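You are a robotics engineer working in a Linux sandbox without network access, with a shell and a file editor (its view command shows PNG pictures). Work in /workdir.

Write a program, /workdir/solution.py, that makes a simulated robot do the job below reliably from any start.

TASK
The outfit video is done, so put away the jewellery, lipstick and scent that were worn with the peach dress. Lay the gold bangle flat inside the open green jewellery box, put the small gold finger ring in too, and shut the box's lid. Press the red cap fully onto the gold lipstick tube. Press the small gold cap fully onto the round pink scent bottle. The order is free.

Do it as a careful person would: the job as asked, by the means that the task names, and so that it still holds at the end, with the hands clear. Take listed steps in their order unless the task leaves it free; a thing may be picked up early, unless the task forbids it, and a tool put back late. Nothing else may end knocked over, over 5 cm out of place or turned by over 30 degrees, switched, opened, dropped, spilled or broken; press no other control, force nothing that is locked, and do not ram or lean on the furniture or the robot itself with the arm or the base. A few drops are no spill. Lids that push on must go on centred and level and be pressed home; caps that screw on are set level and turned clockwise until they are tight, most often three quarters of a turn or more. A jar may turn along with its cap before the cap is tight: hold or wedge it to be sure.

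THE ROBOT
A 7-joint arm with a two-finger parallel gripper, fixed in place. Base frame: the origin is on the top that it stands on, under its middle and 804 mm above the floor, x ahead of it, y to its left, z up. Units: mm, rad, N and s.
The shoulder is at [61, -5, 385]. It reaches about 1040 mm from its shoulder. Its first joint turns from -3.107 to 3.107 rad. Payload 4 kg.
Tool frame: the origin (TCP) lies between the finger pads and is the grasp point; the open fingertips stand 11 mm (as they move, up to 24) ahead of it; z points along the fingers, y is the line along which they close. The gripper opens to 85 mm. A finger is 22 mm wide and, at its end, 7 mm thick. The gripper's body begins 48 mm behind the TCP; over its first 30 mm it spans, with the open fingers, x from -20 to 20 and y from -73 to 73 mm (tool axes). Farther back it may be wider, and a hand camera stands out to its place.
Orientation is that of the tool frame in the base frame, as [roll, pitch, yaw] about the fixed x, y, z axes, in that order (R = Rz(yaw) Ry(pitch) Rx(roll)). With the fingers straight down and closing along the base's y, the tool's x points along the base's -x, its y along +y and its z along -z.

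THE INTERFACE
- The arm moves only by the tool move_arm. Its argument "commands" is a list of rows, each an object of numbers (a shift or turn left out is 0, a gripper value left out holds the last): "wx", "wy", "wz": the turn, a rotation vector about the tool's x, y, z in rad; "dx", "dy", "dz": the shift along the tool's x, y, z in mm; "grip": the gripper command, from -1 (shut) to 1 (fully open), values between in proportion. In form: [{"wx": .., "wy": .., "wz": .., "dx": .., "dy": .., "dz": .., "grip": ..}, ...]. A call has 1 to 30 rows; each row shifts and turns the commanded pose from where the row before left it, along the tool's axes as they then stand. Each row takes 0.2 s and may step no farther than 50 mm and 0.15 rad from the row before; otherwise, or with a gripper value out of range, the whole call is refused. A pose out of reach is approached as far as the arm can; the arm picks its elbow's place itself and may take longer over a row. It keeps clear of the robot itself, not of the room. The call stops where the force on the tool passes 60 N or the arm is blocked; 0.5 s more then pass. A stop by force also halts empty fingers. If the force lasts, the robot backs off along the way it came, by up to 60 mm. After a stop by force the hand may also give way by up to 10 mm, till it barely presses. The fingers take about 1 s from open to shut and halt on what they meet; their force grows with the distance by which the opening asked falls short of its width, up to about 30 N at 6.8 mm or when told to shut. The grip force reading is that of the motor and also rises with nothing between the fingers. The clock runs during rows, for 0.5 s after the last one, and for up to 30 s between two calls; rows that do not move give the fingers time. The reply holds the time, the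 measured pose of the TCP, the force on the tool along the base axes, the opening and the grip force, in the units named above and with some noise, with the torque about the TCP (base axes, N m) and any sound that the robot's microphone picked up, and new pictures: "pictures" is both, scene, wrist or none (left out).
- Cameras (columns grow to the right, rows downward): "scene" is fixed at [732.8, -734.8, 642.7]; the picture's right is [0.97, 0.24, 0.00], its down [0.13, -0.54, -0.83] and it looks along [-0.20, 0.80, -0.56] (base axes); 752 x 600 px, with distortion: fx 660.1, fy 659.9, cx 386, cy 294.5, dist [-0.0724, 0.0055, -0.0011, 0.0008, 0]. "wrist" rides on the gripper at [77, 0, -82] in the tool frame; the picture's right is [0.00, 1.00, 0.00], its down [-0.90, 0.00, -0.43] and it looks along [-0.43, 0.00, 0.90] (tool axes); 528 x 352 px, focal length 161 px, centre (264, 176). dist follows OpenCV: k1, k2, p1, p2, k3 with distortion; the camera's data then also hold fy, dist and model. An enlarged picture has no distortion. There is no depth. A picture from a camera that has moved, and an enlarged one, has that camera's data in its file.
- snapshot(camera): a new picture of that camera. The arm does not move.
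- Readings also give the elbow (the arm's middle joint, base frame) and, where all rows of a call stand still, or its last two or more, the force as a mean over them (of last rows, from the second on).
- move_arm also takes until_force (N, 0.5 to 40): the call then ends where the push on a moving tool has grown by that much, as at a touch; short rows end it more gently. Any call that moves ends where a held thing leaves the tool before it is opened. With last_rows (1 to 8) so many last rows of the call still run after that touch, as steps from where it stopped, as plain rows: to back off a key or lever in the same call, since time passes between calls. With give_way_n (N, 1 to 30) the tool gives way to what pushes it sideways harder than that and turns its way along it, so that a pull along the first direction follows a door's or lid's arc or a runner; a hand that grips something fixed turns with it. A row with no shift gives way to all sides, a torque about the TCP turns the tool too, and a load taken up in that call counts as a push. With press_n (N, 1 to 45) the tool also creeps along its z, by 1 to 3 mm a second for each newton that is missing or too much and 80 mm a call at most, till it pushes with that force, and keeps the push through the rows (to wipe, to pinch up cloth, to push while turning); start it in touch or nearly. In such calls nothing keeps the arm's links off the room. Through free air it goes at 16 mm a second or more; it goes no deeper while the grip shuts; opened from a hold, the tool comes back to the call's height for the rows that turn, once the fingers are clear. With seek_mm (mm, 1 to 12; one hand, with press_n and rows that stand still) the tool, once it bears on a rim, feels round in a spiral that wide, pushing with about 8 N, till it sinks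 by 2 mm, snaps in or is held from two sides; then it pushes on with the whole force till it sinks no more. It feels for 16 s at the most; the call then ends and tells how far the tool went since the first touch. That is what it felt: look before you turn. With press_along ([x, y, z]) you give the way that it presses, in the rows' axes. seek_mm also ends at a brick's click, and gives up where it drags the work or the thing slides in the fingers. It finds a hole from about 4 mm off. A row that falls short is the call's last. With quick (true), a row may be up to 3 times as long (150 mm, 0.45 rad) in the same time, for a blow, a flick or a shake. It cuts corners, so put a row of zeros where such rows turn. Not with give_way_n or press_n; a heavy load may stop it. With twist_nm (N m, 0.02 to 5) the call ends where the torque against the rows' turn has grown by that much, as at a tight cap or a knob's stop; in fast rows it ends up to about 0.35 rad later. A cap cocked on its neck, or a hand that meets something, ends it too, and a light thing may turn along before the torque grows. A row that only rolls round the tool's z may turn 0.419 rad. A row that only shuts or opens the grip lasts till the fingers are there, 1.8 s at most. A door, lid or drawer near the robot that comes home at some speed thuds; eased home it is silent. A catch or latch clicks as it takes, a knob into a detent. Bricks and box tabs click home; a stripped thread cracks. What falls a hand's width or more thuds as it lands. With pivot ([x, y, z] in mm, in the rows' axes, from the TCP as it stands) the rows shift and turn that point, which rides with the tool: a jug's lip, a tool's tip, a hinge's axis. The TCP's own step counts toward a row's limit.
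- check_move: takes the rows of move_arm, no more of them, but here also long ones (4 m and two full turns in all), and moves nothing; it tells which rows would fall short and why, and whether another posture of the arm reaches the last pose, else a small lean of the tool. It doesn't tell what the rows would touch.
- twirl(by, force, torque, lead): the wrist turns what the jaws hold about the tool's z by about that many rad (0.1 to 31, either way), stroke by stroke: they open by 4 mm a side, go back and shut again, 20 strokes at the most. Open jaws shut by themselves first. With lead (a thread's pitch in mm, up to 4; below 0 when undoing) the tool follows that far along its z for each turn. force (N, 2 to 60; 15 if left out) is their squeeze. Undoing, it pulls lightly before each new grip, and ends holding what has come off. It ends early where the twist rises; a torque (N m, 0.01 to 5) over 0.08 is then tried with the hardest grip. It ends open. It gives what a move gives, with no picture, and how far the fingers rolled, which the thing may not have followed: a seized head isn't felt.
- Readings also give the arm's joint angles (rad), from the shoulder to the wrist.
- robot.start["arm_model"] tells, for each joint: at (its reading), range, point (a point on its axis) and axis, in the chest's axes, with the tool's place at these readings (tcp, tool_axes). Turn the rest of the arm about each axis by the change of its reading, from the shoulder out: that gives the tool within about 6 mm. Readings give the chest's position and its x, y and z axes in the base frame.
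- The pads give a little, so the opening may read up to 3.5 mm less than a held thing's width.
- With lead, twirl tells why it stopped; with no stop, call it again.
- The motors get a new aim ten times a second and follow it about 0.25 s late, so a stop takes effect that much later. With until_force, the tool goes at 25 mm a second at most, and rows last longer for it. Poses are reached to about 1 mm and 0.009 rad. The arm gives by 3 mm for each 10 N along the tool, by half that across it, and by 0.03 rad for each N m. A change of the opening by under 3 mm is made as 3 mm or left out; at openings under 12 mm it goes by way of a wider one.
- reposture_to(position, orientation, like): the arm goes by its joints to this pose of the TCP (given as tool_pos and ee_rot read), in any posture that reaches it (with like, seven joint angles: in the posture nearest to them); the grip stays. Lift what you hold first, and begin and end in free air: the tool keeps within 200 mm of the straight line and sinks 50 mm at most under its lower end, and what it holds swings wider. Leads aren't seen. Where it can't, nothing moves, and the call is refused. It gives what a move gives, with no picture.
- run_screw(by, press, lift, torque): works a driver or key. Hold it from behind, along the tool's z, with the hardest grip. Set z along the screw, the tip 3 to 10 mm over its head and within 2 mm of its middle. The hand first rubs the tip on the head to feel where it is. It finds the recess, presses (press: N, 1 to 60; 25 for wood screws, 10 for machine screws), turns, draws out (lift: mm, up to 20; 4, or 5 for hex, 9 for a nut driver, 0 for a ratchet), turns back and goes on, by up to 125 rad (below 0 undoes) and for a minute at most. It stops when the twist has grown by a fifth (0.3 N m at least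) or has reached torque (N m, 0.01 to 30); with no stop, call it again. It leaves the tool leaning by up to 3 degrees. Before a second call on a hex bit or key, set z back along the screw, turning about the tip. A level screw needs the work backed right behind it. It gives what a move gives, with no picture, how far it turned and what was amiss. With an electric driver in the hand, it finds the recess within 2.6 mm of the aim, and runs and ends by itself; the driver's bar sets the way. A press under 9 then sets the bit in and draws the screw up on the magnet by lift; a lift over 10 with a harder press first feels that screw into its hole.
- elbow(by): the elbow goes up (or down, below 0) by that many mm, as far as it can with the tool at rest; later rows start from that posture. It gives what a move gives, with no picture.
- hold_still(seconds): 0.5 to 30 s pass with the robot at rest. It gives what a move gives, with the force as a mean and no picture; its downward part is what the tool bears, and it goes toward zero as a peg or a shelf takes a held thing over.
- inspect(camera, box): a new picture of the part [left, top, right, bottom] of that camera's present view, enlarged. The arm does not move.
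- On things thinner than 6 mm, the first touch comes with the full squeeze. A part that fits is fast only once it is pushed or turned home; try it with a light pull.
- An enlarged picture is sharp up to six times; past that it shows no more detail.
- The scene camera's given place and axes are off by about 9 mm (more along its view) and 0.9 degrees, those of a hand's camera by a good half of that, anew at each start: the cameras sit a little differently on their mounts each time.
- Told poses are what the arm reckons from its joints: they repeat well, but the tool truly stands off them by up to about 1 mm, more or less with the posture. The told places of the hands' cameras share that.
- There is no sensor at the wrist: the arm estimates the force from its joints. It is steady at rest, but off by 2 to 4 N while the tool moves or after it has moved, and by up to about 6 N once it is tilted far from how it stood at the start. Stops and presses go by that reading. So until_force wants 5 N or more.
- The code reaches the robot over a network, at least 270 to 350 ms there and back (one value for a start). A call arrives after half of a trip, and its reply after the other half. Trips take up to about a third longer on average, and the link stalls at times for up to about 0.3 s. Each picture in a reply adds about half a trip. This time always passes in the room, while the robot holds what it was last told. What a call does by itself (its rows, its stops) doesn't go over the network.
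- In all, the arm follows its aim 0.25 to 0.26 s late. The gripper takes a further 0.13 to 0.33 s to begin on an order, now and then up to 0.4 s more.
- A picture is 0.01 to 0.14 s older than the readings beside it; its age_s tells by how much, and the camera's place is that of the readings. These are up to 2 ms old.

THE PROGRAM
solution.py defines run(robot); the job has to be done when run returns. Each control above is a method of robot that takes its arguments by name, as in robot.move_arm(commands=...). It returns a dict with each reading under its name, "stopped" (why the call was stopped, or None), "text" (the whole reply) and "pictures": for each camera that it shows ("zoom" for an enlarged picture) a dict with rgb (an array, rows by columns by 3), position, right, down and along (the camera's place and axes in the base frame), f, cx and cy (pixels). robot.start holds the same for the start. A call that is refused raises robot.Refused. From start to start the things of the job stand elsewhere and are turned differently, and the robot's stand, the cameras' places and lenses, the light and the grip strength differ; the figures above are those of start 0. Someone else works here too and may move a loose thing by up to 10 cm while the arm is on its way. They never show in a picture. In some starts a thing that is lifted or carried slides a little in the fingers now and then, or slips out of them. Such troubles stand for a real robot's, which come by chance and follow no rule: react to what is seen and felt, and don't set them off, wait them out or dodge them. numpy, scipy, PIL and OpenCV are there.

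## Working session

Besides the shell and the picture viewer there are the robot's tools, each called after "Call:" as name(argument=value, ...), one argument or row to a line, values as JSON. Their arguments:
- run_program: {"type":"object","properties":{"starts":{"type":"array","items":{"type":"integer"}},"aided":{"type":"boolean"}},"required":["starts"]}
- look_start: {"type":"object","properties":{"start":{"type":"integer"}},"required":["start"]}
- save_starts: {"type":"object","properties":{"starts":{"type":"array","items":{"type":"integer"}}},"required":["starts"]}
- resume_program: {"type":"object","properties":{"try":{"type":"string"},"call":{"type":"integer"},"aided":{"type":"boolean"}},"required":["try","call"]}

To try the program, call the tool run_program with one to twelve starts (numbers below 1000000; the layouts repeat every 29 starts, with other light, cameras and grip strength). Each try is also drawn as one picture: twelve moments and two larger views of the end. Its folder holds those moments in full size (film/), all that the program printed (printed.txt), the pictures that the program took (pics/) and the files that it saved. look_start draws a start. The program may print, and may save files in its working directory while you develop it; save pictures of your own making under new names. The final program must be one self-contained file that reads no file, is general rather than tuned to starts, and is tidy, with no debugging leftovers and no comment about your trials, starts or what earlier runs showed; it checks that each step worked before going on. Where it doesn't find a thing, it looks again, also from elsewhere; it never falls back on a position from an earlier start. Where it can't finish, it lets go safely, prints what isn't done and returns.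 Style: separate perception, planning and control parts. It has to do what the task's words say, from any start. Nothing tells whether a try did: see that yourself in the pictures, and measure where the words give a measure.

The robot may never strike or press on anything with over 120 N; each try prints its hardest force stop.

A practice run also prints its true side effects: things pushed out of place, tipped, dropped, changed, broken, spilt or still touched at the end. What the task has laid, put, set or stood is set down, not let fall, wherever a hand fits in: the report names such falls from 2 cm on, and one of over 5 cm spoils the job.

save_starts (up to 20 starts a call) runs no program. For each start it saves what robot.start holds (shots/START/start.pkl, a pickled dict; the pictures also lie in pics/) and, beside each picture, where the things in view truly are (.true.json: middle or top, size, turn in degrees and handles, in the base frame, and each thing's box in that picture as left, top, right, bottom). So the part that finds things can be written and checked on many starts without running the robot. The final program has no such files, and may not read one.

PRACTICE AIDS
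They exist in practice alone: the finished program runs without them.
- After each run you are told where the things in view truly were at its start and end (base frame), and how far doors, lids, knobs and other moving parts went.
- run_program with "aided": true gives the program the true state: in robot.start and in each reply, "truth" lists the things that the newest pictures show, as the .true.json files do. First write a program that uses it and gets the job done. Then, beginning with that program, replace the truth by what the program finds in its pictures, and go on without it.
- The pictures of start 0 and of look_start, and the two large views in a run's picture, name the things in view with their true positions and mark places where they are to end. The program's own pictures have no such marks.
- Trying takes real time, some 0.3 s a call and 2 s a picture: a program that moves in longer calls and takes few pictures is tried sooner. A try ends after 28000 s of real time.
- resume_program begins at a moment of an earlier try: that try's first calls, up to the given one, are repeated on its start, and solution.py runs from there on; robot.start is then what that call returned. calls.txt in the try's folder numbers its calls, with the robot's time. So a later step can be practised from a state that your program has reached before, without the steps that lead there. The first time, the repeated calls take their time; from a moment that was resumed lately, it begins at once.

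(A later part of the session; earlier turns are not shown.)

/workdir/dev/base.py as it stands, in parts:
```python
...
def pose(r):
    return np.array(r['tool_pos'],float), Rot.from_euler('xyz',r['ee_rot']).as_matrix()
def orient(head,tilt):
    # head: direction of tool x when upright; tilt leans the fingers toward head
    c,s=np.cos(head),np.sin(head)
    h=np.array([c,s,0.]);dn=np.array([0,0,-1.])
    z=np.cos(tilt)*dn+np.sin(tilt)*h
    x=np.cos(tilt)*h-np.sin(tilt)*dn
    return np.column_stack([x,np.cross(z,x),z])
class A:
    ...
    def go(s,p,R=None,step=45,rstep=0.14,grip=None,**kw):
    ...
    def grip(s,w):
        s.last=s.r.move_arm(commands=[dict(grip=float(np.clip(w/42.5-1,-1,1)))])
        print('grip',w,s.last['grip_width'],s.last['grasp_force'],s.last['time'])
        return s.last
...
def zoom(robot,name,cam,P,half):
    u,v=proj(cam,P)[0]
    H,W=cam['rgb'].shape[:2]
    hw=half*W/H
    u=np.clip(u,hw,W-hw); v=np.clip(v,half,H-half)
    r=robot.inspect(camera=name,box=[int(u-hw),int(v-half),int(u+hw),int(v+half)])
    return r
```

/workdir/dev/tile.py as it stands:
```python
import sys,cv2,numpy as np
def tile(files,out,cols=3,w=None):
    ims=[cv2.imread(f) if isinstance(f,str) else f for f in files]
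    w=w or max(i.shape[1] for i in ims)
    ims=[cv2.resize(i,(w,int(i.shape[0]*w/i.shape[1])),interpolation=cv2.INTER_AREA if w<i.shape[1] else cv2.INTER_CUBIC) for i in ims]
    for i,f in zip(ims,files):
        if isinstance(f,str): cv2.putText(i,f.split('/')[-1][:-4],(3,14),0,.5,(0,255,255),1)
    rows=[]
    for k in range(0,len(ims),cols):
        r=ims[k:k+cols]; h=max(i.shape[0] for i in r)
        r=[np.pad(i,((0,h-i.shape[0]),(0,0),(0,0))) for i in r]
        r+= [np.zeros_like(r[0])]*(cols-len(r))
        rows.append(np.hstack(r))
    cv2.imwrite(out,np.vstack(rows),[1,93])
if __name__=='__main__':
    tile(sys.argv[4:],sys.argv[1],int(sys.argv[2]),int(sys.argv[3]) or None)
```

View /workdir/dev/t.jpg

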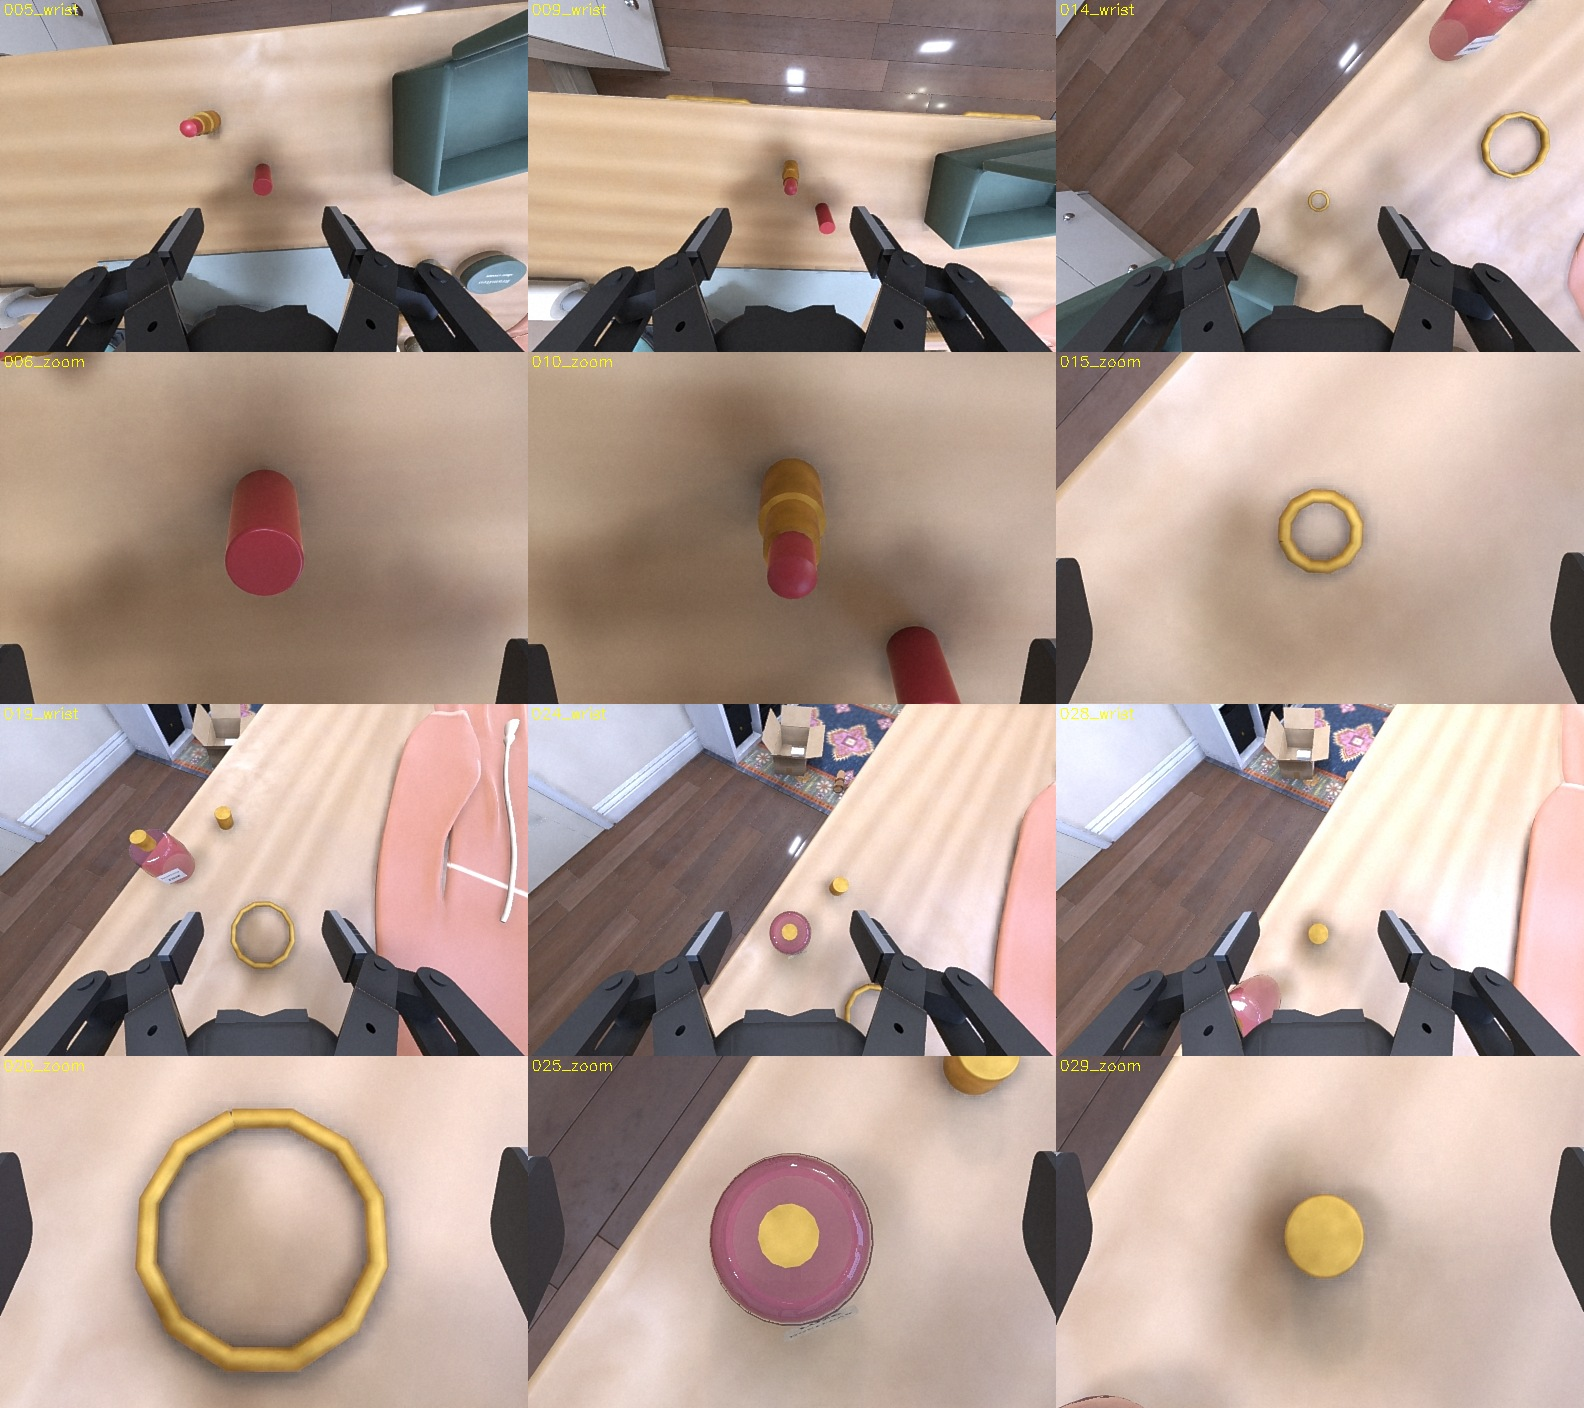

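View /workdir/dev/t2.jpg

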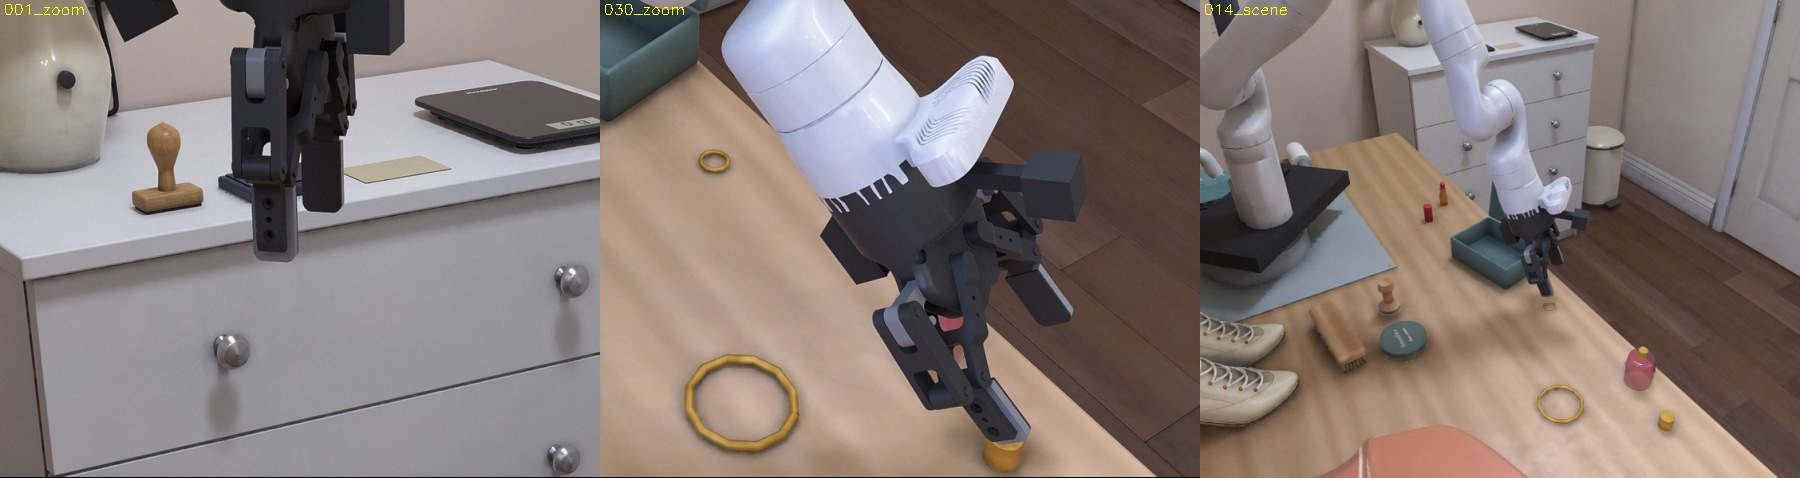

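```bash
cd /workdir; cat >> dev/base.py <<'E'
def fine(a,p,R=None,n=3,**kw):
    p=np.array(p,float); R=a.R if R is None else R
    a.go(p,R,**kw)
    for i in range(n):
        mp,mR=pose(a.last)
        e=p-mp; er=R@mR.T
        if np.linalg.norm(e)<0.25 and Rot.from_matrix(er).magnitude()<0.004: break
        a.go(a.p+e,er@a.R)
    print('  fine err',(pose(a.last)[0]-p).round(2))
def truth(r,n):
    for t in r.get('truth',[]):
        if t['name']==n and 'centre' in t: return t
def brief(r): print(' | '.join(l for l in r['text'].split('\n') if not l.startswith(('chest','elbow','joint'))))
E
cat dev/base.py > solution.py; cat >> solution.py <<'E'
def run(robot):
    a=A(robot)
    T={t['name']:t for t in robot.start['truth'] if 'centre' in t}
    T['rose scent cap']=dict(centre=[841.4,-233,7])
    sc=robot.start['pictures']['scene']
    for cap,tg,tl,zg,ztop in [('red lipstick cap','red lipstick',0,40,59),('rose scent cap','rose scent bottle',30,29,65)]:
        c=np.array(T[cap]['centre']); g=np.array(T[tg]['centre'])
        az=np.arctan2(c[1]+5,c[0]-61)
        R=orient(az,np.radians(tl))
        off=-R[:,2]*np.array([1,1,0])*12
        a.go([a.p[0],a.p[1],230])
        a.go(np.array([c[0],c[1],230])+off,R,grip=0.0)
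        fine(a,np.array([c[0],c[1],zg])+off,R)
        a.grip(0)
        zoom(robot,'scene',sc,c+[0,0,15],50)
        a.go(a.p+[0,0,90])
        r=robot.snapshot(camera='wrist'); print(truth(r,cap))
        zoom(robot,'wrist',r['pictures']['wrist'],a.p,45)
        az=np.arctan2(g[1]+5,g[0]-61)
        R=orient(az,np.radians(tl))
        off=-R[:,2]*np.array([1,1,0])*12
        a.go(np.array([g[0],g[1],a.p[2]])+off,R)
        z0=zg+4+ztop
        fine(a,np.array([g[0],g[1],z0+4])+off,R)
        r=robot.snapshot(camera='wrist'); print(truth(r,cap))
        zoom(robot,'wrist',r['pictures']['wrist'],a.p+[0,0,-20],45)
        zoom(robot,'scene',sc,g+[0,0,30],50)
        for k in range(26):
            r=a.go(a.p+[0,0,-2],until_force=8)
            print(pose(r)[0][2]-z0)
            if r['stopped']: break
        zoom(robot,'scene',sc,g+[0,0,30],50)
        d=a.R.T@np.array([0,0,-1.])
        for f in [10,20,30]:
            r=robot.move_arm(commands=[{}]*5,press_n=f,press_along=[float(v) for v in d],pictures='wrist'); brief(r); print(pose(r)[0][2]-z0,truth(r,cap),truth(r,tg))
        a.p,a.R=pose(r)
        zoom(robot,'scene',sc,g+[0,0,30],50)
        a.grip(40)
        r=a.go(a.p+[0,0,80],pictures='both');print(truth(r,cap),truth(r,tg))
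        zoom(robot,'scene',sc,g+[0,0,30],50)
E
```

```text
(no output)
```

Call:
run_program(
  starts=[0],
  aided=true,
)

```text
start 0: the program ran to its end; ended at 115 s after 103 calls; force stops 0; side effects: none; picture: runs/005_start0/film.png
truly, at the start (base frame, mm): bangle middle [687.0, -231.0, -1.0], turned -5.0 degrees; jewellery box top [503.0, 96.0, 2.0], turned 60.0 degrees; ring middle [634.0, -17.0, -2.0], turned 100.0 degrees; jewellery box middle [503.0, 96.0, 21.0], turned 60.0 degrees; jewellery box lid middle [539.0, 156.0, 105.0], turned to 100.0 degrees (shut 0.0, open 100.0); red lipstick middle [321.0, 288.0, 28.0], turned -140.0 degrees; rose scent bottle middle [798.0, -158.0, 31.0], turned 97.0 degrees; red lipstick cap middle [311.0, 212.0, 16.0], turned 135.0 degrees
truly, at the end (base frame, mm): bangle middle [687.0, -231.0, -1.0], turned -5.0 degrees; jewellery box top [503.0, 96.0, 2.0], turned 60.0 degrees; ring middle [634.0, -17.0, -2.0], turned 100.0 degrees; jewellery box middle [503.0, 96.0, 21.0], turned 60.0 degrees; jewellery box lid middle [539.0, 156.0, 105.0], turned to 100.0 degrees (shut 0.0, open 100.0); red lipstick middle [324.0, 290.0, 28.0], turned -138.0 degrees; rose scent bottle middle [806.0, -160.0, 31.0], turned 98.0 degrees; rose scent cap middle [807.0, -161.0, 64.0], turned 142.0 degrees; polish lid middle [410.0, -170.0, 11.0], turned 135.0 degrees; polish tin middle [410.0, -170.0, 4.0], turned 135.0 degrees
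truly, parts that move: jewellery box lid turns from 0 (shut) to 100 (open) degrees: 100 at the start, 100 to 100 on the way, 100 at the end; fourth bench drawer slides from 0 (shut) to 340 (open) mm: 0 at the start, 0 to 0 on the way, 0 at the end; third bench drawer slides from 0 (shut) to 340 (open) mm: -0 at the start, -0 to -0 on the way, -0 at the end
got
-19.299999999999997
time: 105.5 | tool_pos: [799.8, -158.7, 77.1] | ee_rot: [-3.136, -0.557, -0.209] | ft_force: [-1.6, 0.8, 7.1] | mean force: [-1.98, 0.97, 6.42] | wrist_torque: [-0.4, 0.19, -0.19] | grip_width: 20.8 | grasp_force: 29.3
-20.900000000000006 {'name': 'rose scent cap', 'centre': [805.0, -160.0, 63.0], 'size': [21.0, 21.0, 22.0], 'yaw': 142.0, 'tilt': 0, 'foot_top_z': [51.0, 74.0]} {'name': 'rose scent bottle', 'centre': [804.0, -159.0, 30.0], 'size': [48.0, 48.0, 69.0], 'yaw': 98.0, 'tilt': 0, 'foot_top_z': [-4.0, 65.0]}
time: 107.5 | tool_pos: [801.6, -159.2, 77.8] | ee_rot: [-3.135, -0.564, -0.21] | ft_force: [-6.3, 1.9, 20.2] | mean force: [-5.79, 1.75, 17.19] | wrist_torque: [-0.06, 0.44, -0.24] | grip_width: 20.8 | grasp_force: 29.9
-20.200000000000003 {'name': 'rose scent cap', 'centre': [806.0, -160.0, 63.0], 'size': [21.0, 21.0, 22.0], 'yaw': 142.0, 'tilt': 0, 'foot_top_z': [52.0, 74.0]} {'name': 'rose scent bottle', 'centre': [806.0, -160.0, 31.0], 'size': [48.0, 48.0, 69.0], 'yaw': 98.0, 'tilt': 2, 'foot_top_z': [-5.0, 67.0]}
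time: 109.4 | tool_pos: [802.7, -159.9, 78.2] | ee_rot: [-3.133, -0.569, -0.211] | ft_force: [-10.6, 3.7, 29.6] | mean force: [-9.64, 2.95, 27.5] | wrist_torque: [-0.22, 0.42, -0.18] | grip_width: 20.8 | grasp_force: 29.9 | heard: snap
-19.799999999999997 {'name': 'rose scent cap', 'centre': [808.0, -161.0, 63.0], 'size': [21.0, 21.0, 22.0], 'yaw': 142.0, 'tilt': 0, 'foot_top_z': [52.0, 75.0]} {'name': 'rose scent bottle', 'centre': [807.0, -160.0, 32.0], 'size': [48.0, 48.0, 69.0], 'yaw': 98.0, 'tilt': 3, 'foot_top_z': [-5.0, 68.0]}
grip 40 39.9 0.0 112.5
go [ 802.7 -159.9  158.2] err [ -3.2   1.4 -27.1] [ 0.002  -0.019   0.0002] None F [1.1, 0.4, -1.4] w 39.9 t 113.8 q [-0.13  1.02  0.18  1.28 -0.47  0.32  0.38]
time: 113.8
tool_pos: [799.5, -158.5, 131.1]
ee_rot: [-3.131, -0.55, -0.211]
ft_force: [1.1, 0.4, -1.4]
wrist_torque: [0.01, 0.26, -0.33]
grip_width: 39.9
grasp_force: 0.1
joint angles: [-0.127, 1.025, 0.18, 1.278, -0.473, 0.323, 0.38]
elbow: [417.1, -51.0, 601.9]
joints allow a turn about the tool's z of: [3.84, -3.84]
chest position: [0.0, 0.0, 384.5]
chest axes: [[1.0, 0.0, 0.0], [0.0, 1.0, 0.0], [0.0, 0.0, 1.0]]
{'name': 'rose scent cap', 'centre': [807.0, -161.0, 64.0], 'size': [21.0, 21.0, 22.0], 'yaw': 142.0, 'tilt': 0, 'foot_top_z': [53.0, 75.0]} {'name': 'rose scent bottle', 'centre': [806.0, -160.0, 31.0], 'size': [48.0, 48.0, 69.0], 'yaw': 98.0, 'tilt': 0, 'foot_top_z': [-4.0, 65.0]}
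```

```bash
cd /workdir; grep -v '^\(ee_rot\|tool_pos\|ft_force\|wrist_t\|grip_w\|grasp_f\|joint\|elbow\|chest\|time: [0-9.]*$\)' runs/005_start0/printed.txt | cut -c1-330 | sed 's/ w [0-9.]* t .*//' | head -120; ls runs/005_start0/pics/*zoom.png
```

```text
go [444.7 248.8 230. ] err [-0.4 -0.4 -0.3] [ 0.0012  0.002  -0.    ] None F [-1.0, 0.1, 0.1]
go [311. 212. 230.] err [-0.1 -0.2 -0.5] [0.0016 0.002  0.0079] None F [-0.6, 0.9, -0.9]
go [311. 212.  40.] err [-0.4  0.2 -0.5] [0.0016 0.     0.0049] None F [0.1, 0.0, 0.0]
go [311.4 211.8  40.5] err [ 0.3 -0.5  0.3] [0.0032 0.002  0.0007] None F [-0.2, -1.1, 0.2]
go [310.7 212.5  39.7] err [ 0.1  0.1 -0.2] [-0.0004  0.002   0.0036] None F [-0.6, 0.5, 0.4]
go [310.9 211.9  40.2] err [-0.2  0.6 -0.4] [-0.004   0.002   0.0064] None F [-0.2, -0.1, -0.1]
  fine err [-0.3  0.5 -0.2]
grip 0 19.1 29.6 12.5
go [310.9 211.9 130.2] err [-0.6  0.3 -0.1] [-0.004   0.002   0.0014] None F [-0.5, -0.3, -1.0]
{'name': 'red lipstick cap', 'centre': [311.0, 212.0, 106.0], 'size': [19.0, 19.0, 40.0], 'yaw': 135.0, 'tilt': 0, 'foot_top_z': [86.0, 126.0]}
go [321.  288.  130.2] err [ 0.5  0.  -0.3] [-0.0016 -0.004   0.002 ] None F [0.6, 0.2, -0.3]
go [321. 288. 107.] err [ 0.7 -0.6 -0.2] [-0.0016 -0.001   0.004 ] None F [-0.1, 0.1, 0.1]
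go [320.3 288.6 107.2] err [ 0.5  0.1 -0.3] [-0.0032 -0.003   0.006 ] None F [0.0, -0.3, -1.1]
go [320.5 287.9 107.3] err [ 0.2  0.4 -0.2] [ 0.0024  0.001  -0.001 ] None F [-0.7, -0.2, -0.2]
go [320.8 287.6 107.2] err [ 0.2 -0.5 -0.7] [ 0.0008 -0.      0.001 ] None F [-0.6, -0.4, -1.0]
  fine err [ 0.  -0.9 -0.5]
{'name': 'red lipstick cap', 'centre': [321.0, 287.0, 83.0], 'size': [19.0, 19.0, 40.0], 'yaw': 142.0, 'tilt': 0, 'foot_top_z': [63.0, 103.0]}
go [320.8 287.6 105.2] err [ 0.4 -0.4  0.2] [ 0.0008 -0.      0.001 ] None F [-0.2, -0.1, -0.2]
2.4000000000000057
go [320.8 287.6 103.2] err [ 0.5 -0.4 -0.1] [ 0.0008 -0.      0.001 ] None F [-0.5, 0.5, -0.1]
0.09999999999999432
go [320.8 287.6 101.2] err [ 0.7 -0.2 -0.3] [ 0.0008 -0.      0.001 ] None F [-0.9, 0.1, -0.4]
-2.0999999999999943
go [320.8 287.6  99.2] err [ 0.5 -0.4 -0.3] [ 0.0008 -0.      0.001 ] None F [-1.7, -0.4, -0.6]
-4.099999999999994
go [320.8 287.6  97.2] err [ 0.5 -0.5 -0.3] [ 0.0008 -0.      0.001 ] None F [-1.2, -1.1, -0.4]
-6.099999999999994
go [320.8 287.6  95.2] err [ 0.5 -0.4 -0.4] [ 0.0008 -0.      0.001 ] None F [-0.2, -0.3, -0.3]
-8.200000000000003
go [320.8 287.6  93.2] err [ 0.4 -0.4 -0.3] [ 0.0008 -0.      0.001 ] None F [-0.4, -0.2, -0.4]
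-10.099999999999994
go [320.8 287.6  91.2] err [ 0.4 -0.5 -0.4] [ 0.0008 -0.      0.001 ] None F [-0.5, -0.7, 0.4]
-12.200000000000003
go [320.8 287.6  89.2] err [ 0.4 -0.5 -0.6] [ 0.0008 -0.      0.001 ] None F [-1.3, -0.8, -0.6]
-14.400000000000006
go [320.8 287.6  87.2] err [ 0.5 -0.5  0.3] [ 0.0008 -0.      0.001 ] None F [0.0, -0.2, -1.2]
-15.5
go [320.8 287.6  85.2] err [ 0.3 -0.5  0. ] [ 0.0008 -0.002   0.001 ] None F [0.3, 0.0, 0.2]
-17.799999999999997
go [320.8 287.6  83.2] err [ 0.5 -0.1  1.5] [ 0.003 -0.     0.001] None F [-0.6, 0.0, 2.8]
-18.299999999999997
go [320.8 287.6  81.2] err [0.7 0.7 3.3] [0.004 0.001 0.001] None F [-1.2, -0.8, 6.7]
-18.5
go [320.8 287.6  79.2] err [0.5 1.  5. ] [0.004 0.003 0.001] None F [-1.4, -1.1, 11.3]
-18.799999999999997
go [321.3 288.6  82.2] err [0.1 0.5 1.9] [0.002 0.001 0.001] None F [-0.9, -0.7, 16.2]
-18.900000000000006
go [321.3 288.6  80.2] err [-0.3 -1.1 -5.6] [-0.0032 -0.004   0.    ] None F [-1.5, -0.2, 0.2]
-28.400000000000006
go [321.  287.5  72.6] err [ 0.1 -0.2 -0.1] [-0.    -0.001 -0.   ] None F [-0.7, -1.3, 0.2]
-30.5
go [321.  287.5  70.6] err [ 0.1 -0.3  1. ] [0. 0. 0.] None F [-0.4, -1.1, -0.3]
-31.400000000000006
go [321.  287.5  68.6] err [-0.1  0.   0.7] [0. 0. 0.] None F [0.2, -0.2, 0.3]
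-33.7
go [321.  287.5  66.6] err [0.1 0.2 2.5] [0. 0. 0.] None F [-0.2, -0.6, 4.3]
-33.900000000000006
go [321.  287.5  64.6] err [0.5 0.7 4.2] [0. 0. 0.] None F [-0.3, -1.1, 8.8]
-34.2
go [321.  287.5  62.6] err [0.4 0.5 5.4] [0.0022 0.002  0.    ] None F [-1.2, -1.4, 10.2]
heard: snap
-35.0
go [321.4 288.   66. ] err [0.1 0.1 2. ] [0. 0. 0.] None F [-1.4, -1.8, 14.3]
-35.0
go [321.4 288.   64. ] err [0.4 0.3 3.9] [0. 0. 0.] None F [-2.1, -2.5, 19.1]
-35.099999999999994
go [321.4 288.   62. ] err [1.3 1.3 5.7] [-0.0012  0.002   0.    ] None F [-2.4, -1.7, 23.7]
-35.3
go [322.7 289.3  65.7] err [0.4 0.3 1.6] [0.001 0.003 0.   ] None F [-2.6, -1.7, 25.6]
-35.7
time: 49.3 | tool_pos: [323.1, 289.4, 67.5] | ee_rot: [3.14, -0.009, 0.843] | ft_force: [0.2, 0.6, 9.6] | mean force: [-0.08, 0.52, 11.66] | wrist_torque: [0.01, -0.02, 0.01] | grip_width: 19.1 | grasp_force: 29.7
-35.5 {'name': 'red lipstick cap', 'centre': [323.0, 290.0, 44.0], 'size': [19.0, 19.0, 40.0], 'yaw': 143.0, 'tilt': 1, 'foot_top_z': [24.0, 65.0]} {'name': 'red lipstick', 'centre': [323.0, 289.0, 27.0], 'size': [19.0, 19.0, 63.0], 'yaw': -139.0, 'tilt': 1, 'foot_top_z': [-4.0, 59.0]}
time: 51.2 | tool_pos: [323.3, 289.5, 67.4] | ee_rot: [3.141, -0.009, 0.843] | ft_force: [-0.7, -0.7, 18.8] | mean force: [-1.04, -0.74, 18.53] | wrist_torque: [-0.06, 0.04, 0.0] | grip_width: 19.1 | grasp_force: 29.5
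-35.599999999999994 {'name': 'red lipstick cap', 'centre': [323.0, 290.0, 44.0], 'size': [19.0, 19.0, 40.0], 'yaw': 143.0, 'tilt': 1, 'foot_top_z': [24.0, 64.0]} {'name': 'red lipstick', 'centre': [323.0, 290.0, 27.0], 'size': [19.0, 19.0, 63.0], 'yaw': -139.0, 'tilt': 1, 'foot_top_z': [-4.0, 59.0]}
time: 53.1 | tool_pos: [324.1, 290.5, 65.6] | ee_rot: [-3.141, -0.011, 0.841] | ft_force: [-1.9, -1.4, 28.9] | mean force: [-1.79, -1.83, 27.68] | wrist_torque: [-0.21, -0.01, 0.02] | grip_width: 19.1 | grasp_force: 29.9
-37.400000000000006 {'name': 'red lipstick cap', 'centre': [324.0, 291.0, 44.0], 'size': [19.0, 19.0, 40.0], 'yaw': 144.0, 'tilt': 2, 'foot_top_z': [24.0, 65.0]} {'name': 'red lipstick', 'centre': [324.0, 290.0, 27.0], 'size': [19.0, 19.0, 63.0], 'yaw': -139.0, 'tilt': 2, 'foot_top_z': [-5.0, 59.0]}
grip 40 40.3 0.0 56.0
go [324.1 290.5 145.6] err [ -2.8  -2.7 -13.1] [-0.0042 -0.009  -0.001 ] None F [0.4, -0.3, -0.8]
{'name': 'red lipstick cap', 'centre': [324.0, 290.0, 45.0], 'size': [19.0, 19.0, 40.0], 'yaw': 144.0, 'tilt': 0, 'foot_top_z': [25.0, 65.0]} {'name': 'red lipstick', 'centre': [324.0, 290.0, 28.0], 'size': [19.0, 19.0, 63.0], 'yaw': -138.0, 'tilt': 0, 'foot_top_z': [-4.0, 59.0]}
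go [321.3 287.8 230. ] err [0.3 0.5 0.2] [ 0.     0.    -0.001] None F [0.0, -0.3, -1.0]
go [ 835.6 -231.3  230. ] err [1.26 1.22 1.  ] [-0.002  -0.0036 -0.0063] None F [0.2, 1.3, -0.4]
go [ 835.6 -231.3   29. ] err [-0.44  0.42  0.1 ] [ 0.     -0.0016 -0.0028] None F [1.6, 1.3, -1.1]
go [ 836.1 -231.7   28.9] err [-0.98  0.33 -1.  ] [-0.0039 -0.0032  0.0013] None F [0.9, 0.8, -1.2]
go [ 836.6 -231.7   30. ] err [ 0.08 -0.95 -0.5 ] [-0.0039 -0.0048 -0.0015] None F [0.0, 1.4, -1.2]
go [ 835.6 -230.4   29.5] err [-0.46 -0.73 -0.5 ] [-0.0017  0.0006 -0.0026] None F [-0.1, 0.0, -1.2]
  fine err [-0.54  0.22  0.  ]
grip 0 21.1 29.6 71.4
go [ 835.6 -230.4  119.5] err [-0.36  0.27 -0.1 ] [ 0.0003  0.0006 -0.0026] None F [-0.1, 0.7, -1.9]
{'name': 'rose scent cap', 'centre': [841.0, -231.0, 100.0], 'size': [21.0, 21.0, 22.0], 'yaw': 137.0, 'tilt': 0, 'foot_top_z': [89.0, 111.0]}
go [ 792.1 -156.8  119.5] err [-0.93  0.08 -0.2 ] [-0.0022 -0.0016 -0.0023] None F [-0.5, 0.3, -1.6]
go [ 792.1 -156.8  102. ] err [ 0.07  0.28 -1.  ] [-0.0032  0.0004 -0.0006] None F [0.8, 0.7, -1.0]
go [ 792.1 -157.1  103. ] err [ 0.05 -0.54 -0.9 ] [-0.006  -0.0012 -0.0021] None F [0.3, 0.4, -1.3]
go [ 792.1 -156.2  102.9] err [-0.08 -0.06 -0.8 ] [-0.0087 -0.0028 -0.0035] None F [0.5, -0.3, -1.1]
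go [ 792.2 -156.7  102.8] err [-0.2   0.22 -0.5 ] [-0.0008 -0.0014  0.0011] None F [0.6, 0.3, -1.5]
  fine err [-0.13  0.28  0.3 ]
{'name': 'rose scent cap', 'centre': [798.0, -158.0, 83.0], 'size': [21.0, 21.0, 22.0], 'yaw': 141.0, 'tilt': 1, 'foot_top_z': [72.0, 94.0]}
go [ 792.2 -156.7  100.8] err [-0.2   0.32 -1.2 ] [-0.0008 -0.0014  0.0011] None F [-0.4, 1.1, -0.6]
1.5999999999999943
go [ 792.2 -156.7   98.8] err [-0.3   0.22 -0.7 ] [-0.0008 -0.0014  0.0011] None F [0.1, 1.0, -1.1]
0.09999999999999432
go [ 792.2 -156.7   96.8] err [-0.    0.12 -0.8 ] [-0.0008 -0.0014  0.0011] None F [0.9, 1.1, -0.3]
-2.0
go [ 792.2 -156.7   94.8] err [-0.2   0.12 -0.9 ] [-0.0008 -0.0014  0.0011] None F [0.7, 1.0, -0.6]
-4.099999999999994
go [ 792.2 -156.7   92.8] err [-0.    0.02 -1.  ] [-0.0008  0.0006  0.001 ] None F [0.4, 0.6, 0.4]
-6.200000000000003
go [ 792.2 -156.7   90.8] err [-0.2   0.02 -0.  ] [-0.0008 -0.0014  0.0011] None F [-0.9, -0.2, -0.1]
-7.200000000000003
go [ 792.2 -156.7   88.8] err [-0.3  -0.18 -0.6 ] [-0.0008 -0.0014  0.0011] None F [-0.5, 0.0, -0.1]
-9.799999999999997
go [ 792.2 -156.7   86.8] err [-0.4  -0.08 -0.6 ] [-0.0008 -0.0014  0.0011] None F [-0.2, 0.9, -0.3]
-11.799999999999997
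go [ 792.2 -156.7   84.8] err [-0.3  -0.08 -0.4 ] [-0.0008 -0.0014  0.0011] None F [0.6, 0.9, -0.8]
-13.599999999999994
go [ 792.2 -156.7   82.8] err [-0.1   0.12  0.5 ] [-0.0008  0.0006  0.001 ] None F [0.6, 0.7, -0.1]
-14.700000000000003
go [ 792.2 -156.7   80.8] err [0.1  0.02 2.4 ] [-0.0008  0.0006  0.001 ] None F [-0.3, 0.8, 2.1]
-14.799999999999997
go [ 792.2 -156.7   78.8] err [ 0.6  -0.28  4.1 ] [-0.0023  0.0046  0.0001] None F [-0.9, 1.0, 5.5]
-15.099999999999994
runs/005_start0/pics/010_zoom.png
runs/005_start0/pics/013_zoom.png
runs/005_start0/pics/021_zoom.png
runs/005_start0/pics/022_zoom.png
runs/005_start0/pics/054_zoom.png
runs/005_start0/pics/059_zoom.png
runs/005_start0/pics/062_zoom.png
runs/005_start0/pics/072_zoom.png
runs/005_start0/pics/075_zoom.png
runs/005_start0/pics/083_zoom.png
runs/005_start0/pics/084_zoom.png
runs/005_start0/pics/113_zoom.png
runs/005_start0/pics/118_zoom.png
runs/005_start0/pics/121_zoom.png
```

```bash
cd /workdir; python3 dev/tile.py dev/t.jpg 4 440 runs/005_start0/pics/*zoom.png
```

```text
(no output)
```

View /workdir/dev/t.jpg

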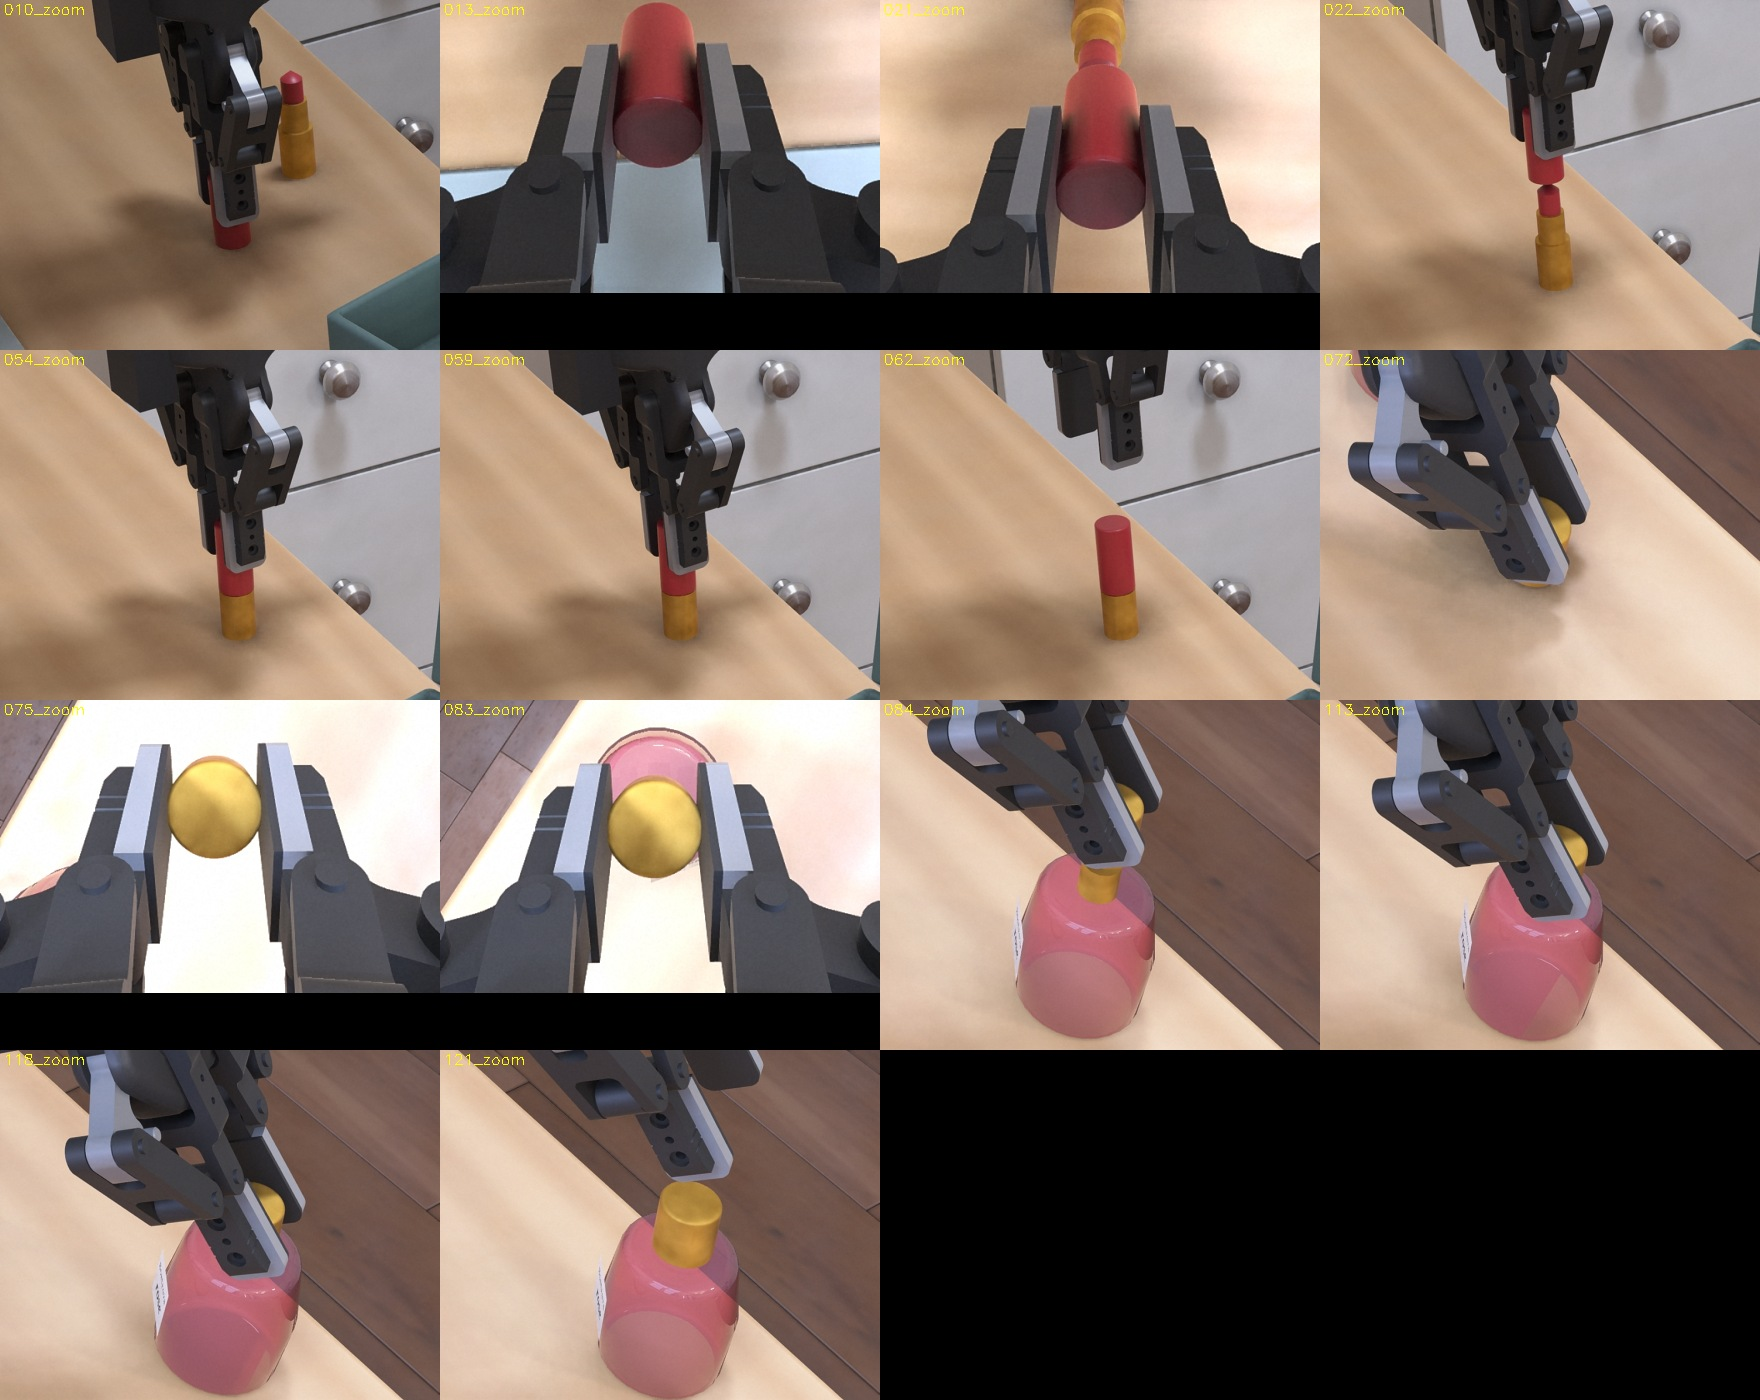

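```bash
cd /workdir; cat dev/base.py > solution.py; cat >> solution.py <<'E'
def run(robot):
    a=A(robot)
    T={t['name']:t for t in robot.start['truth'] if 'centre' in t}
    sc=robot.start['pictures']['scene']
    b=np.array(T['jewellery box']['centre']); yaw=np.radians(T['jewellery box']['yaw'])
    piv=np.array(T['jewellery box lid']['pivot']); ex=np.array([np.cos(yaw),np.sin(yaw),0]); ez=np.array([0,0,1.])
    zoom(robot,'scene',sc,b+[0,0,50],70)
    zoom(robot,'scene',sc,[0,80,100],130)
    # hand shape
    look=np.arctan2(*(a.p-sc['position'])[1::-1])
    p=np.array([480,300,120.])
    look=np.arctan2(*(p-sc['position'])[1::-1])
    a.go([p[0],p[1],300],orient(look+np.pi/2,0))
    a.go(p)
    zoom(robot,'scene',sc,p+[0,0,60],80)
    a.go(p,orient(look,0))
    zoom(robot,'scene',sc,p+[0,0,60],80)
    a.grip(25)
    zoom(robot,'scene',sc,p+[0,0,60],80)
    # finger length against the opening
    for w in [0,15,25,40,60,85]:
        a.grip(w)
        a.go([p[0],p[1],30])
        r=a.go([p[0],p[1],0],until_force=6); print('TOUCH',w,r['grip_width'],r['tool_pos'],r['ft_force'])
        r=robot.move_arm(commands=[dict(dz=-20)]); a.p,a.R=pose(r); a.R=orient(look,0) if 0 else a.R
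    a.go([p[0],p[1],250]); a.grip(0)
    # wrist views of the lid
    R=orient(yaw+np.pi,0)
    a.go([p[0],p[1],250],orient(yaw-np.pi/2,0))
    top=lambda ang,out=0,r=100: piv+r*(-np.cos(ang)*ex+np.sin(ang)*ez)+out*(np.sin(ang)*ex+np.cos(ang)*ez)
    a.go(top(1.745,30)+[0,0,90],orient(yaw,0))
    r=robot.snapshot(camera='wrist'); zoom(robot,'wrist',r['pictures']['wrist'],top(1.745,10,90),50)
    ey=np.cross(ez,ex)
    a.go(top(1.745,30)+[0,0,90]+45*ey)
    a.go(top(1.745,30)+[0,0,20]+45*ey)
    for ang in [95,90,85,80,70,60,50]:
        r=a.go(top(np.radians(ang),20)+[0,0,20]+45*ey,until_force=8,pictures='scene')
        print('LID',ang,truth(r,'jewellery box lid')['now'],truth(r,'jewellery box'),r.get('heard'))
    a.go(a.p+[0,0,80])
    r=robot.snapshot(camera='scene'); print('LID',ang,truth(r,'jewellery box lid')['now'])
    zoom(robot,'scene',sc,b+[0,0,50],70)
E
```

```text
(no output)
```

Call:
run_program(
  starts=[7],
  aided=true,
)

```text
start 7: the program ran to its end; ended at 73 s after 51 calls; force stops 0; side effects: none; picture: runs/006_start7/film.png
truly, at the start (base frame, mm): bangle middle [547.0, 414.0, -1.0], turned 13.0 degrees; jewellery box top [298.0, 331.0, 2.0], turned 95.0 degrees; ring middle [627.0, 335.0, -2.0], turned -97.0 degrees; jewellery box middle [298.0, 331.0, 21.0], turned 95.0 degrees; jewellery box lid middle [292.0, 400.0, 105.0], turned to 100.0 degrees (shut 0.0, open 100.0); red lipstick middle [294.0, 433.0, 28.0], turned -71.0 degrees; rose scent bottle middle [860.0, 278.0, 31.0], turned -136.0 degrees; polish dauber middle [270.0, 130.0, 33.0], turned 180.0 degrees; polish lid middle [360.0, 120.0, 11.0], turned 180.0 degrees; polish tin middle [360.0, 120.0, 4.0], turned 180.0 degrees; red lipstick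 cap middle [20.0, 320.0, 16.0], turned 180.0 degrees; shoe brush middle [300.0, 25.0, 16.0], turned -175.0 degrees
truly, at the end (base frame, mm): bangle middle [547.0, 414.0, -1.0], turned 13.0 degrees; ring middle [627.0, 335.0, -2.0], turned -97.0 degrees; jewellery box middle [298.0, 331.0, 21.0], turned 95.0 degrees; jewellery box lid middle [298.0, 327.0, 52.0], turned to -0.0 degrees (shut 0.0, open 100.0); red lipstick middle [294.0, 433.0, 28.0], turned -71.0 degrees; rose scent bottle middle [860.0, 278.0, 31.0], turned -136.0 degrees; polish dauber middle [270.0, 130.0, 33.0], turned 180.0 degrees; red lipstick cap middle [20.0, 320.0, 16.0], turned 180.0 degrees; polish lid middle [360.0, 120.0, 11.0], turned 180.0 degrees; shoe brush middle [300.0, 25.0, 16.0], turned -175.0 degrees; third bench drawer middle [337.0, 242.0, -131.0], slid to -0.0 (shut 0.0, open 340.0)
truly, parts that move: jewellery box lid turns from 0 (shut) to 100 (open) degrees: 100 at the start, -0 to 100 on the way, -0 at the end; third bench drawer slides from 0 (shut) to 340 (open) mm: -0 at the start, -0 to -0 on the way, -0 at the end; second bench drawer slides from 0 (shut) to 340 (open) mm: 0 at the start, 0 to 0 on the way, 0 at the end
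 [244.1 428.8 160.3] err [ 0.61  0.72 -0.79] [ 0.0016 -0.009   0.0031] None F [-1.9, 0.5, -1.1] w 0.0 t 59.2 q [ 1.26  0.69  0.16  1.76 -0.14  0.71  0.62]
go [245.7 410.6 164.9] err [0.72 1.49 0.42] [-0.0004 -0.005   0.0041] None F [-0.3, 1.5, -1.8] w 0.0 t 60.8 q [ 1.26  0.65  0.18  1.81 -0.16  0.7   0.66]
LID 95 94.9 {'name': 'jewellery box', 'centre': [298.0, 331.0, 21.0], 'size': [110.0, 160.0, 50.0], 'yaw': 95.0, 'tilt': 0, 'foot_top_z': [-4.0, 46.0]} None
go [246.4 402.  167. ] err [ 0.27  1.1  -0.4 ] [-0.0006 -0.007   0.0031] None F [0.8, 1.3, -2.0] w 0.0 t 62.1 q [ 1.25  0.64  0.18  1.84 -0.16  0.68  0.67]
LID 90 90.5 {'name': 'jewellery box', 'centre': [298.0, 331.0, 21.0], 'size': [110.0, 160.0, 50.0], 'yaw': 95.0, 'tilt': 0, 'foot_top_z': [-4.0, 46.0]} None
go [247.2 393.2 168.4] err [0.31 0.46 0.44] [ 0.0004 -0.005   0.0031] None F [-0.4, 1.6, -1.5] w 0.0 t 63.5 q [ 1.24  0.62  0.17  1.87 -0.16  0.67  0.68]
LID 85 85.0 {'name': 'jewellery box', 'centre': [298.0, 331.0, 21.0], 'size': [110.0, 160.0, 50.0], 'yaw': 95.0, 'tilt': 0, 'foot_top_z': [-4.0, 46.0]} None
go [248.  384.4 169. ] err [0.83 2.   0.25] [ 0.0004 -0.005   0.0031] None F [-0.9, 1.4, -1.4] w 0.0 t 64.8 q [ 1.23  0.61  0.17  1.89 -0.16  0.66  0.68]
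LID 80 80.7 {'name': 'jewellery box', 'centre': [298.0, 331.0, 21.0], 'size': [110.0, 160.0, 50.0], 'yaw': 95.0, 'tilt': 0, 'foot_top_z': [-4.0, 46.0]} None
go [249.5 366.7 167.8] err [0.19 1.77 0.69] [ 0.0004 -0.005   0.0031] None F [-1.2, 2.0, -0.5] w 0.0 t 66.5 q [ 1.21  0.59  0.16  1.94 -0.15  0.63  0.7 ]
LID 70 70.3 {'name': 'jewellery box', 'centre': [298.0, 331.0, 21.0], 'size': [110.0, 160.0, 50.0], 'yaw': 95.0, 'tilt': 0, 'foot_top_z': [-4.0, 46.0]} None
go [251.  349.5 163.6] err [0.28 0.48 0.7 ] [ 0.0004 -0.005   0.0031] None F [-1.1, 2.1, -0.4] w 0.0 t 68.2 q [ 1.18  0.58  0.16  1.99 -0.15  0.59  0.73]
LID 60 -0.0 {'name': 'jewellery box', 'centre': [298.0, 331.0, 21.0], 'size': [110.0, 160.0, 50.0], 'yaw': 95.0, 'tilt': 0, 'foot_top_z': [-4.0, 46.0]} thud
go [252.4 333.3 156.5] err [0.36 1.09 1.14] [ 0.0004 -0.005   0.0031] None F [-1.7, 1.4, -2.0] w 0.0 t 69.9 q [ 1.15  0.57  0.15  2.04 -0.15  0.54  0.75]
LID 50 -0.0 {'name': 'jewellery box', 'centre': [298.0, 331.0, 21.0], 'size': [110.0, 160.0, 50.0], 'yaw': 95.0, 'tilt': 0, 'foot_top_z': [-4.0, 46.0]} None
go [252.4 333.3 236.5] err [0.26 1.29 0.74] [ 0.0004 -0.005   0.0031] None F [-0.3, 1.4, -0.7] w 0.0 t 71.4 q [ 1.18  0.41  0.17  1.96 -0.09  0.78  0.7 ]
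LID 50 -0.0
```

```bash
cd /workdir; grep TOUCH runs/006_start7/printed.txt; grep -m3 -A3 'stop' runs/006_start7/printed.txt | cut -c1-250; python3 dev/tile.py dev/t.jpg 4 500 runs/006_start7/pics/*zoom.png; ls runs/006_start7/pics/*zoom.png
```

```text
TOUCH 0 0.0 [480.5, 299.6, 19.6] [-1.9, 0.4, -1.1]
TOUCH 15 14.7 [480.1, 300.4, 19.7] [-0.7, -0.5, 0.4]
TOUCH 25 24.9 [480.4, 300.2, 19.5] [-1.6, 0.8, 0.0]
TOUCH 40 40.0 [479.9, 300.4, 18.1] [1.0, 0.4, -0.1]
TOUCH 60 60.1 [481.2, 300.1, 14.5] [-0.7, -0.8, -1.0]
TOUCH 85 85.1 [480.6, 300.3, 6.7] [-1.9, -1.2, 0.8]
go [480. 300.   0.] err [ 0.5 -0.4 19.6] [ 0.0016 -0.002  -0.0034] stopped in row 1: the force on the tool changed by as much as was asked; the commanded pose now lies on the row's line, as far along as the tool got F [-1.9, 0.4, -1.1] w 0.0 t 17.9 q
time: 17.9
tool_pos: [480.5, 299.6, 19.6]
ee_rot: [-3.14, 0.002, -0.756]
--
stopped in row 1: the force on the tool changed by as much as was asked; the commanded pose now lies on the row's line, as far along as the tool got
TOUCH 0 0.0 [480.5, 299.6, 19.6] [-1.9, 0.4, -1.1]
grip 15 14.7 0.0 20.7
go [480. 300.  30.] err [ 0.7 -0.4  0. ] [-0.0022 -0.      0.    ] None F [-0.7, -0.6, 0.1] w 14.7 t 21.7 q [ 0.99  1.09  0.63  1.61 -0.89  0.74 -0.68]
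go [480. 300.   0.] err [ 0.1  0.4 19.7] [-0.0022 -0.      0.    ] stopped in row 1: the force on the tool changed by as much as was asked; the commanded pose now lies on the row's line, as far along as the tool got F [-0.7, -0.5, 0.4] w 14.7 t 23.4 
time: 23.4
tool_pos: [480.1, 300.4, 19.7]
ee_rot: [3.141, 0.002, -0.756]
runs/006_start7/pics/001_zoom.png
runs/006_start7/pics/002_zoom.png
runs/006_start7/pics/006_zoom.png
runs/006_start7/pics/009_zoom.png
runs/006_start7/pics/011_zoom.png
runs/006_start7/pics/049_zoom.png
runs/006_start7/pics/061_zoom.png
```

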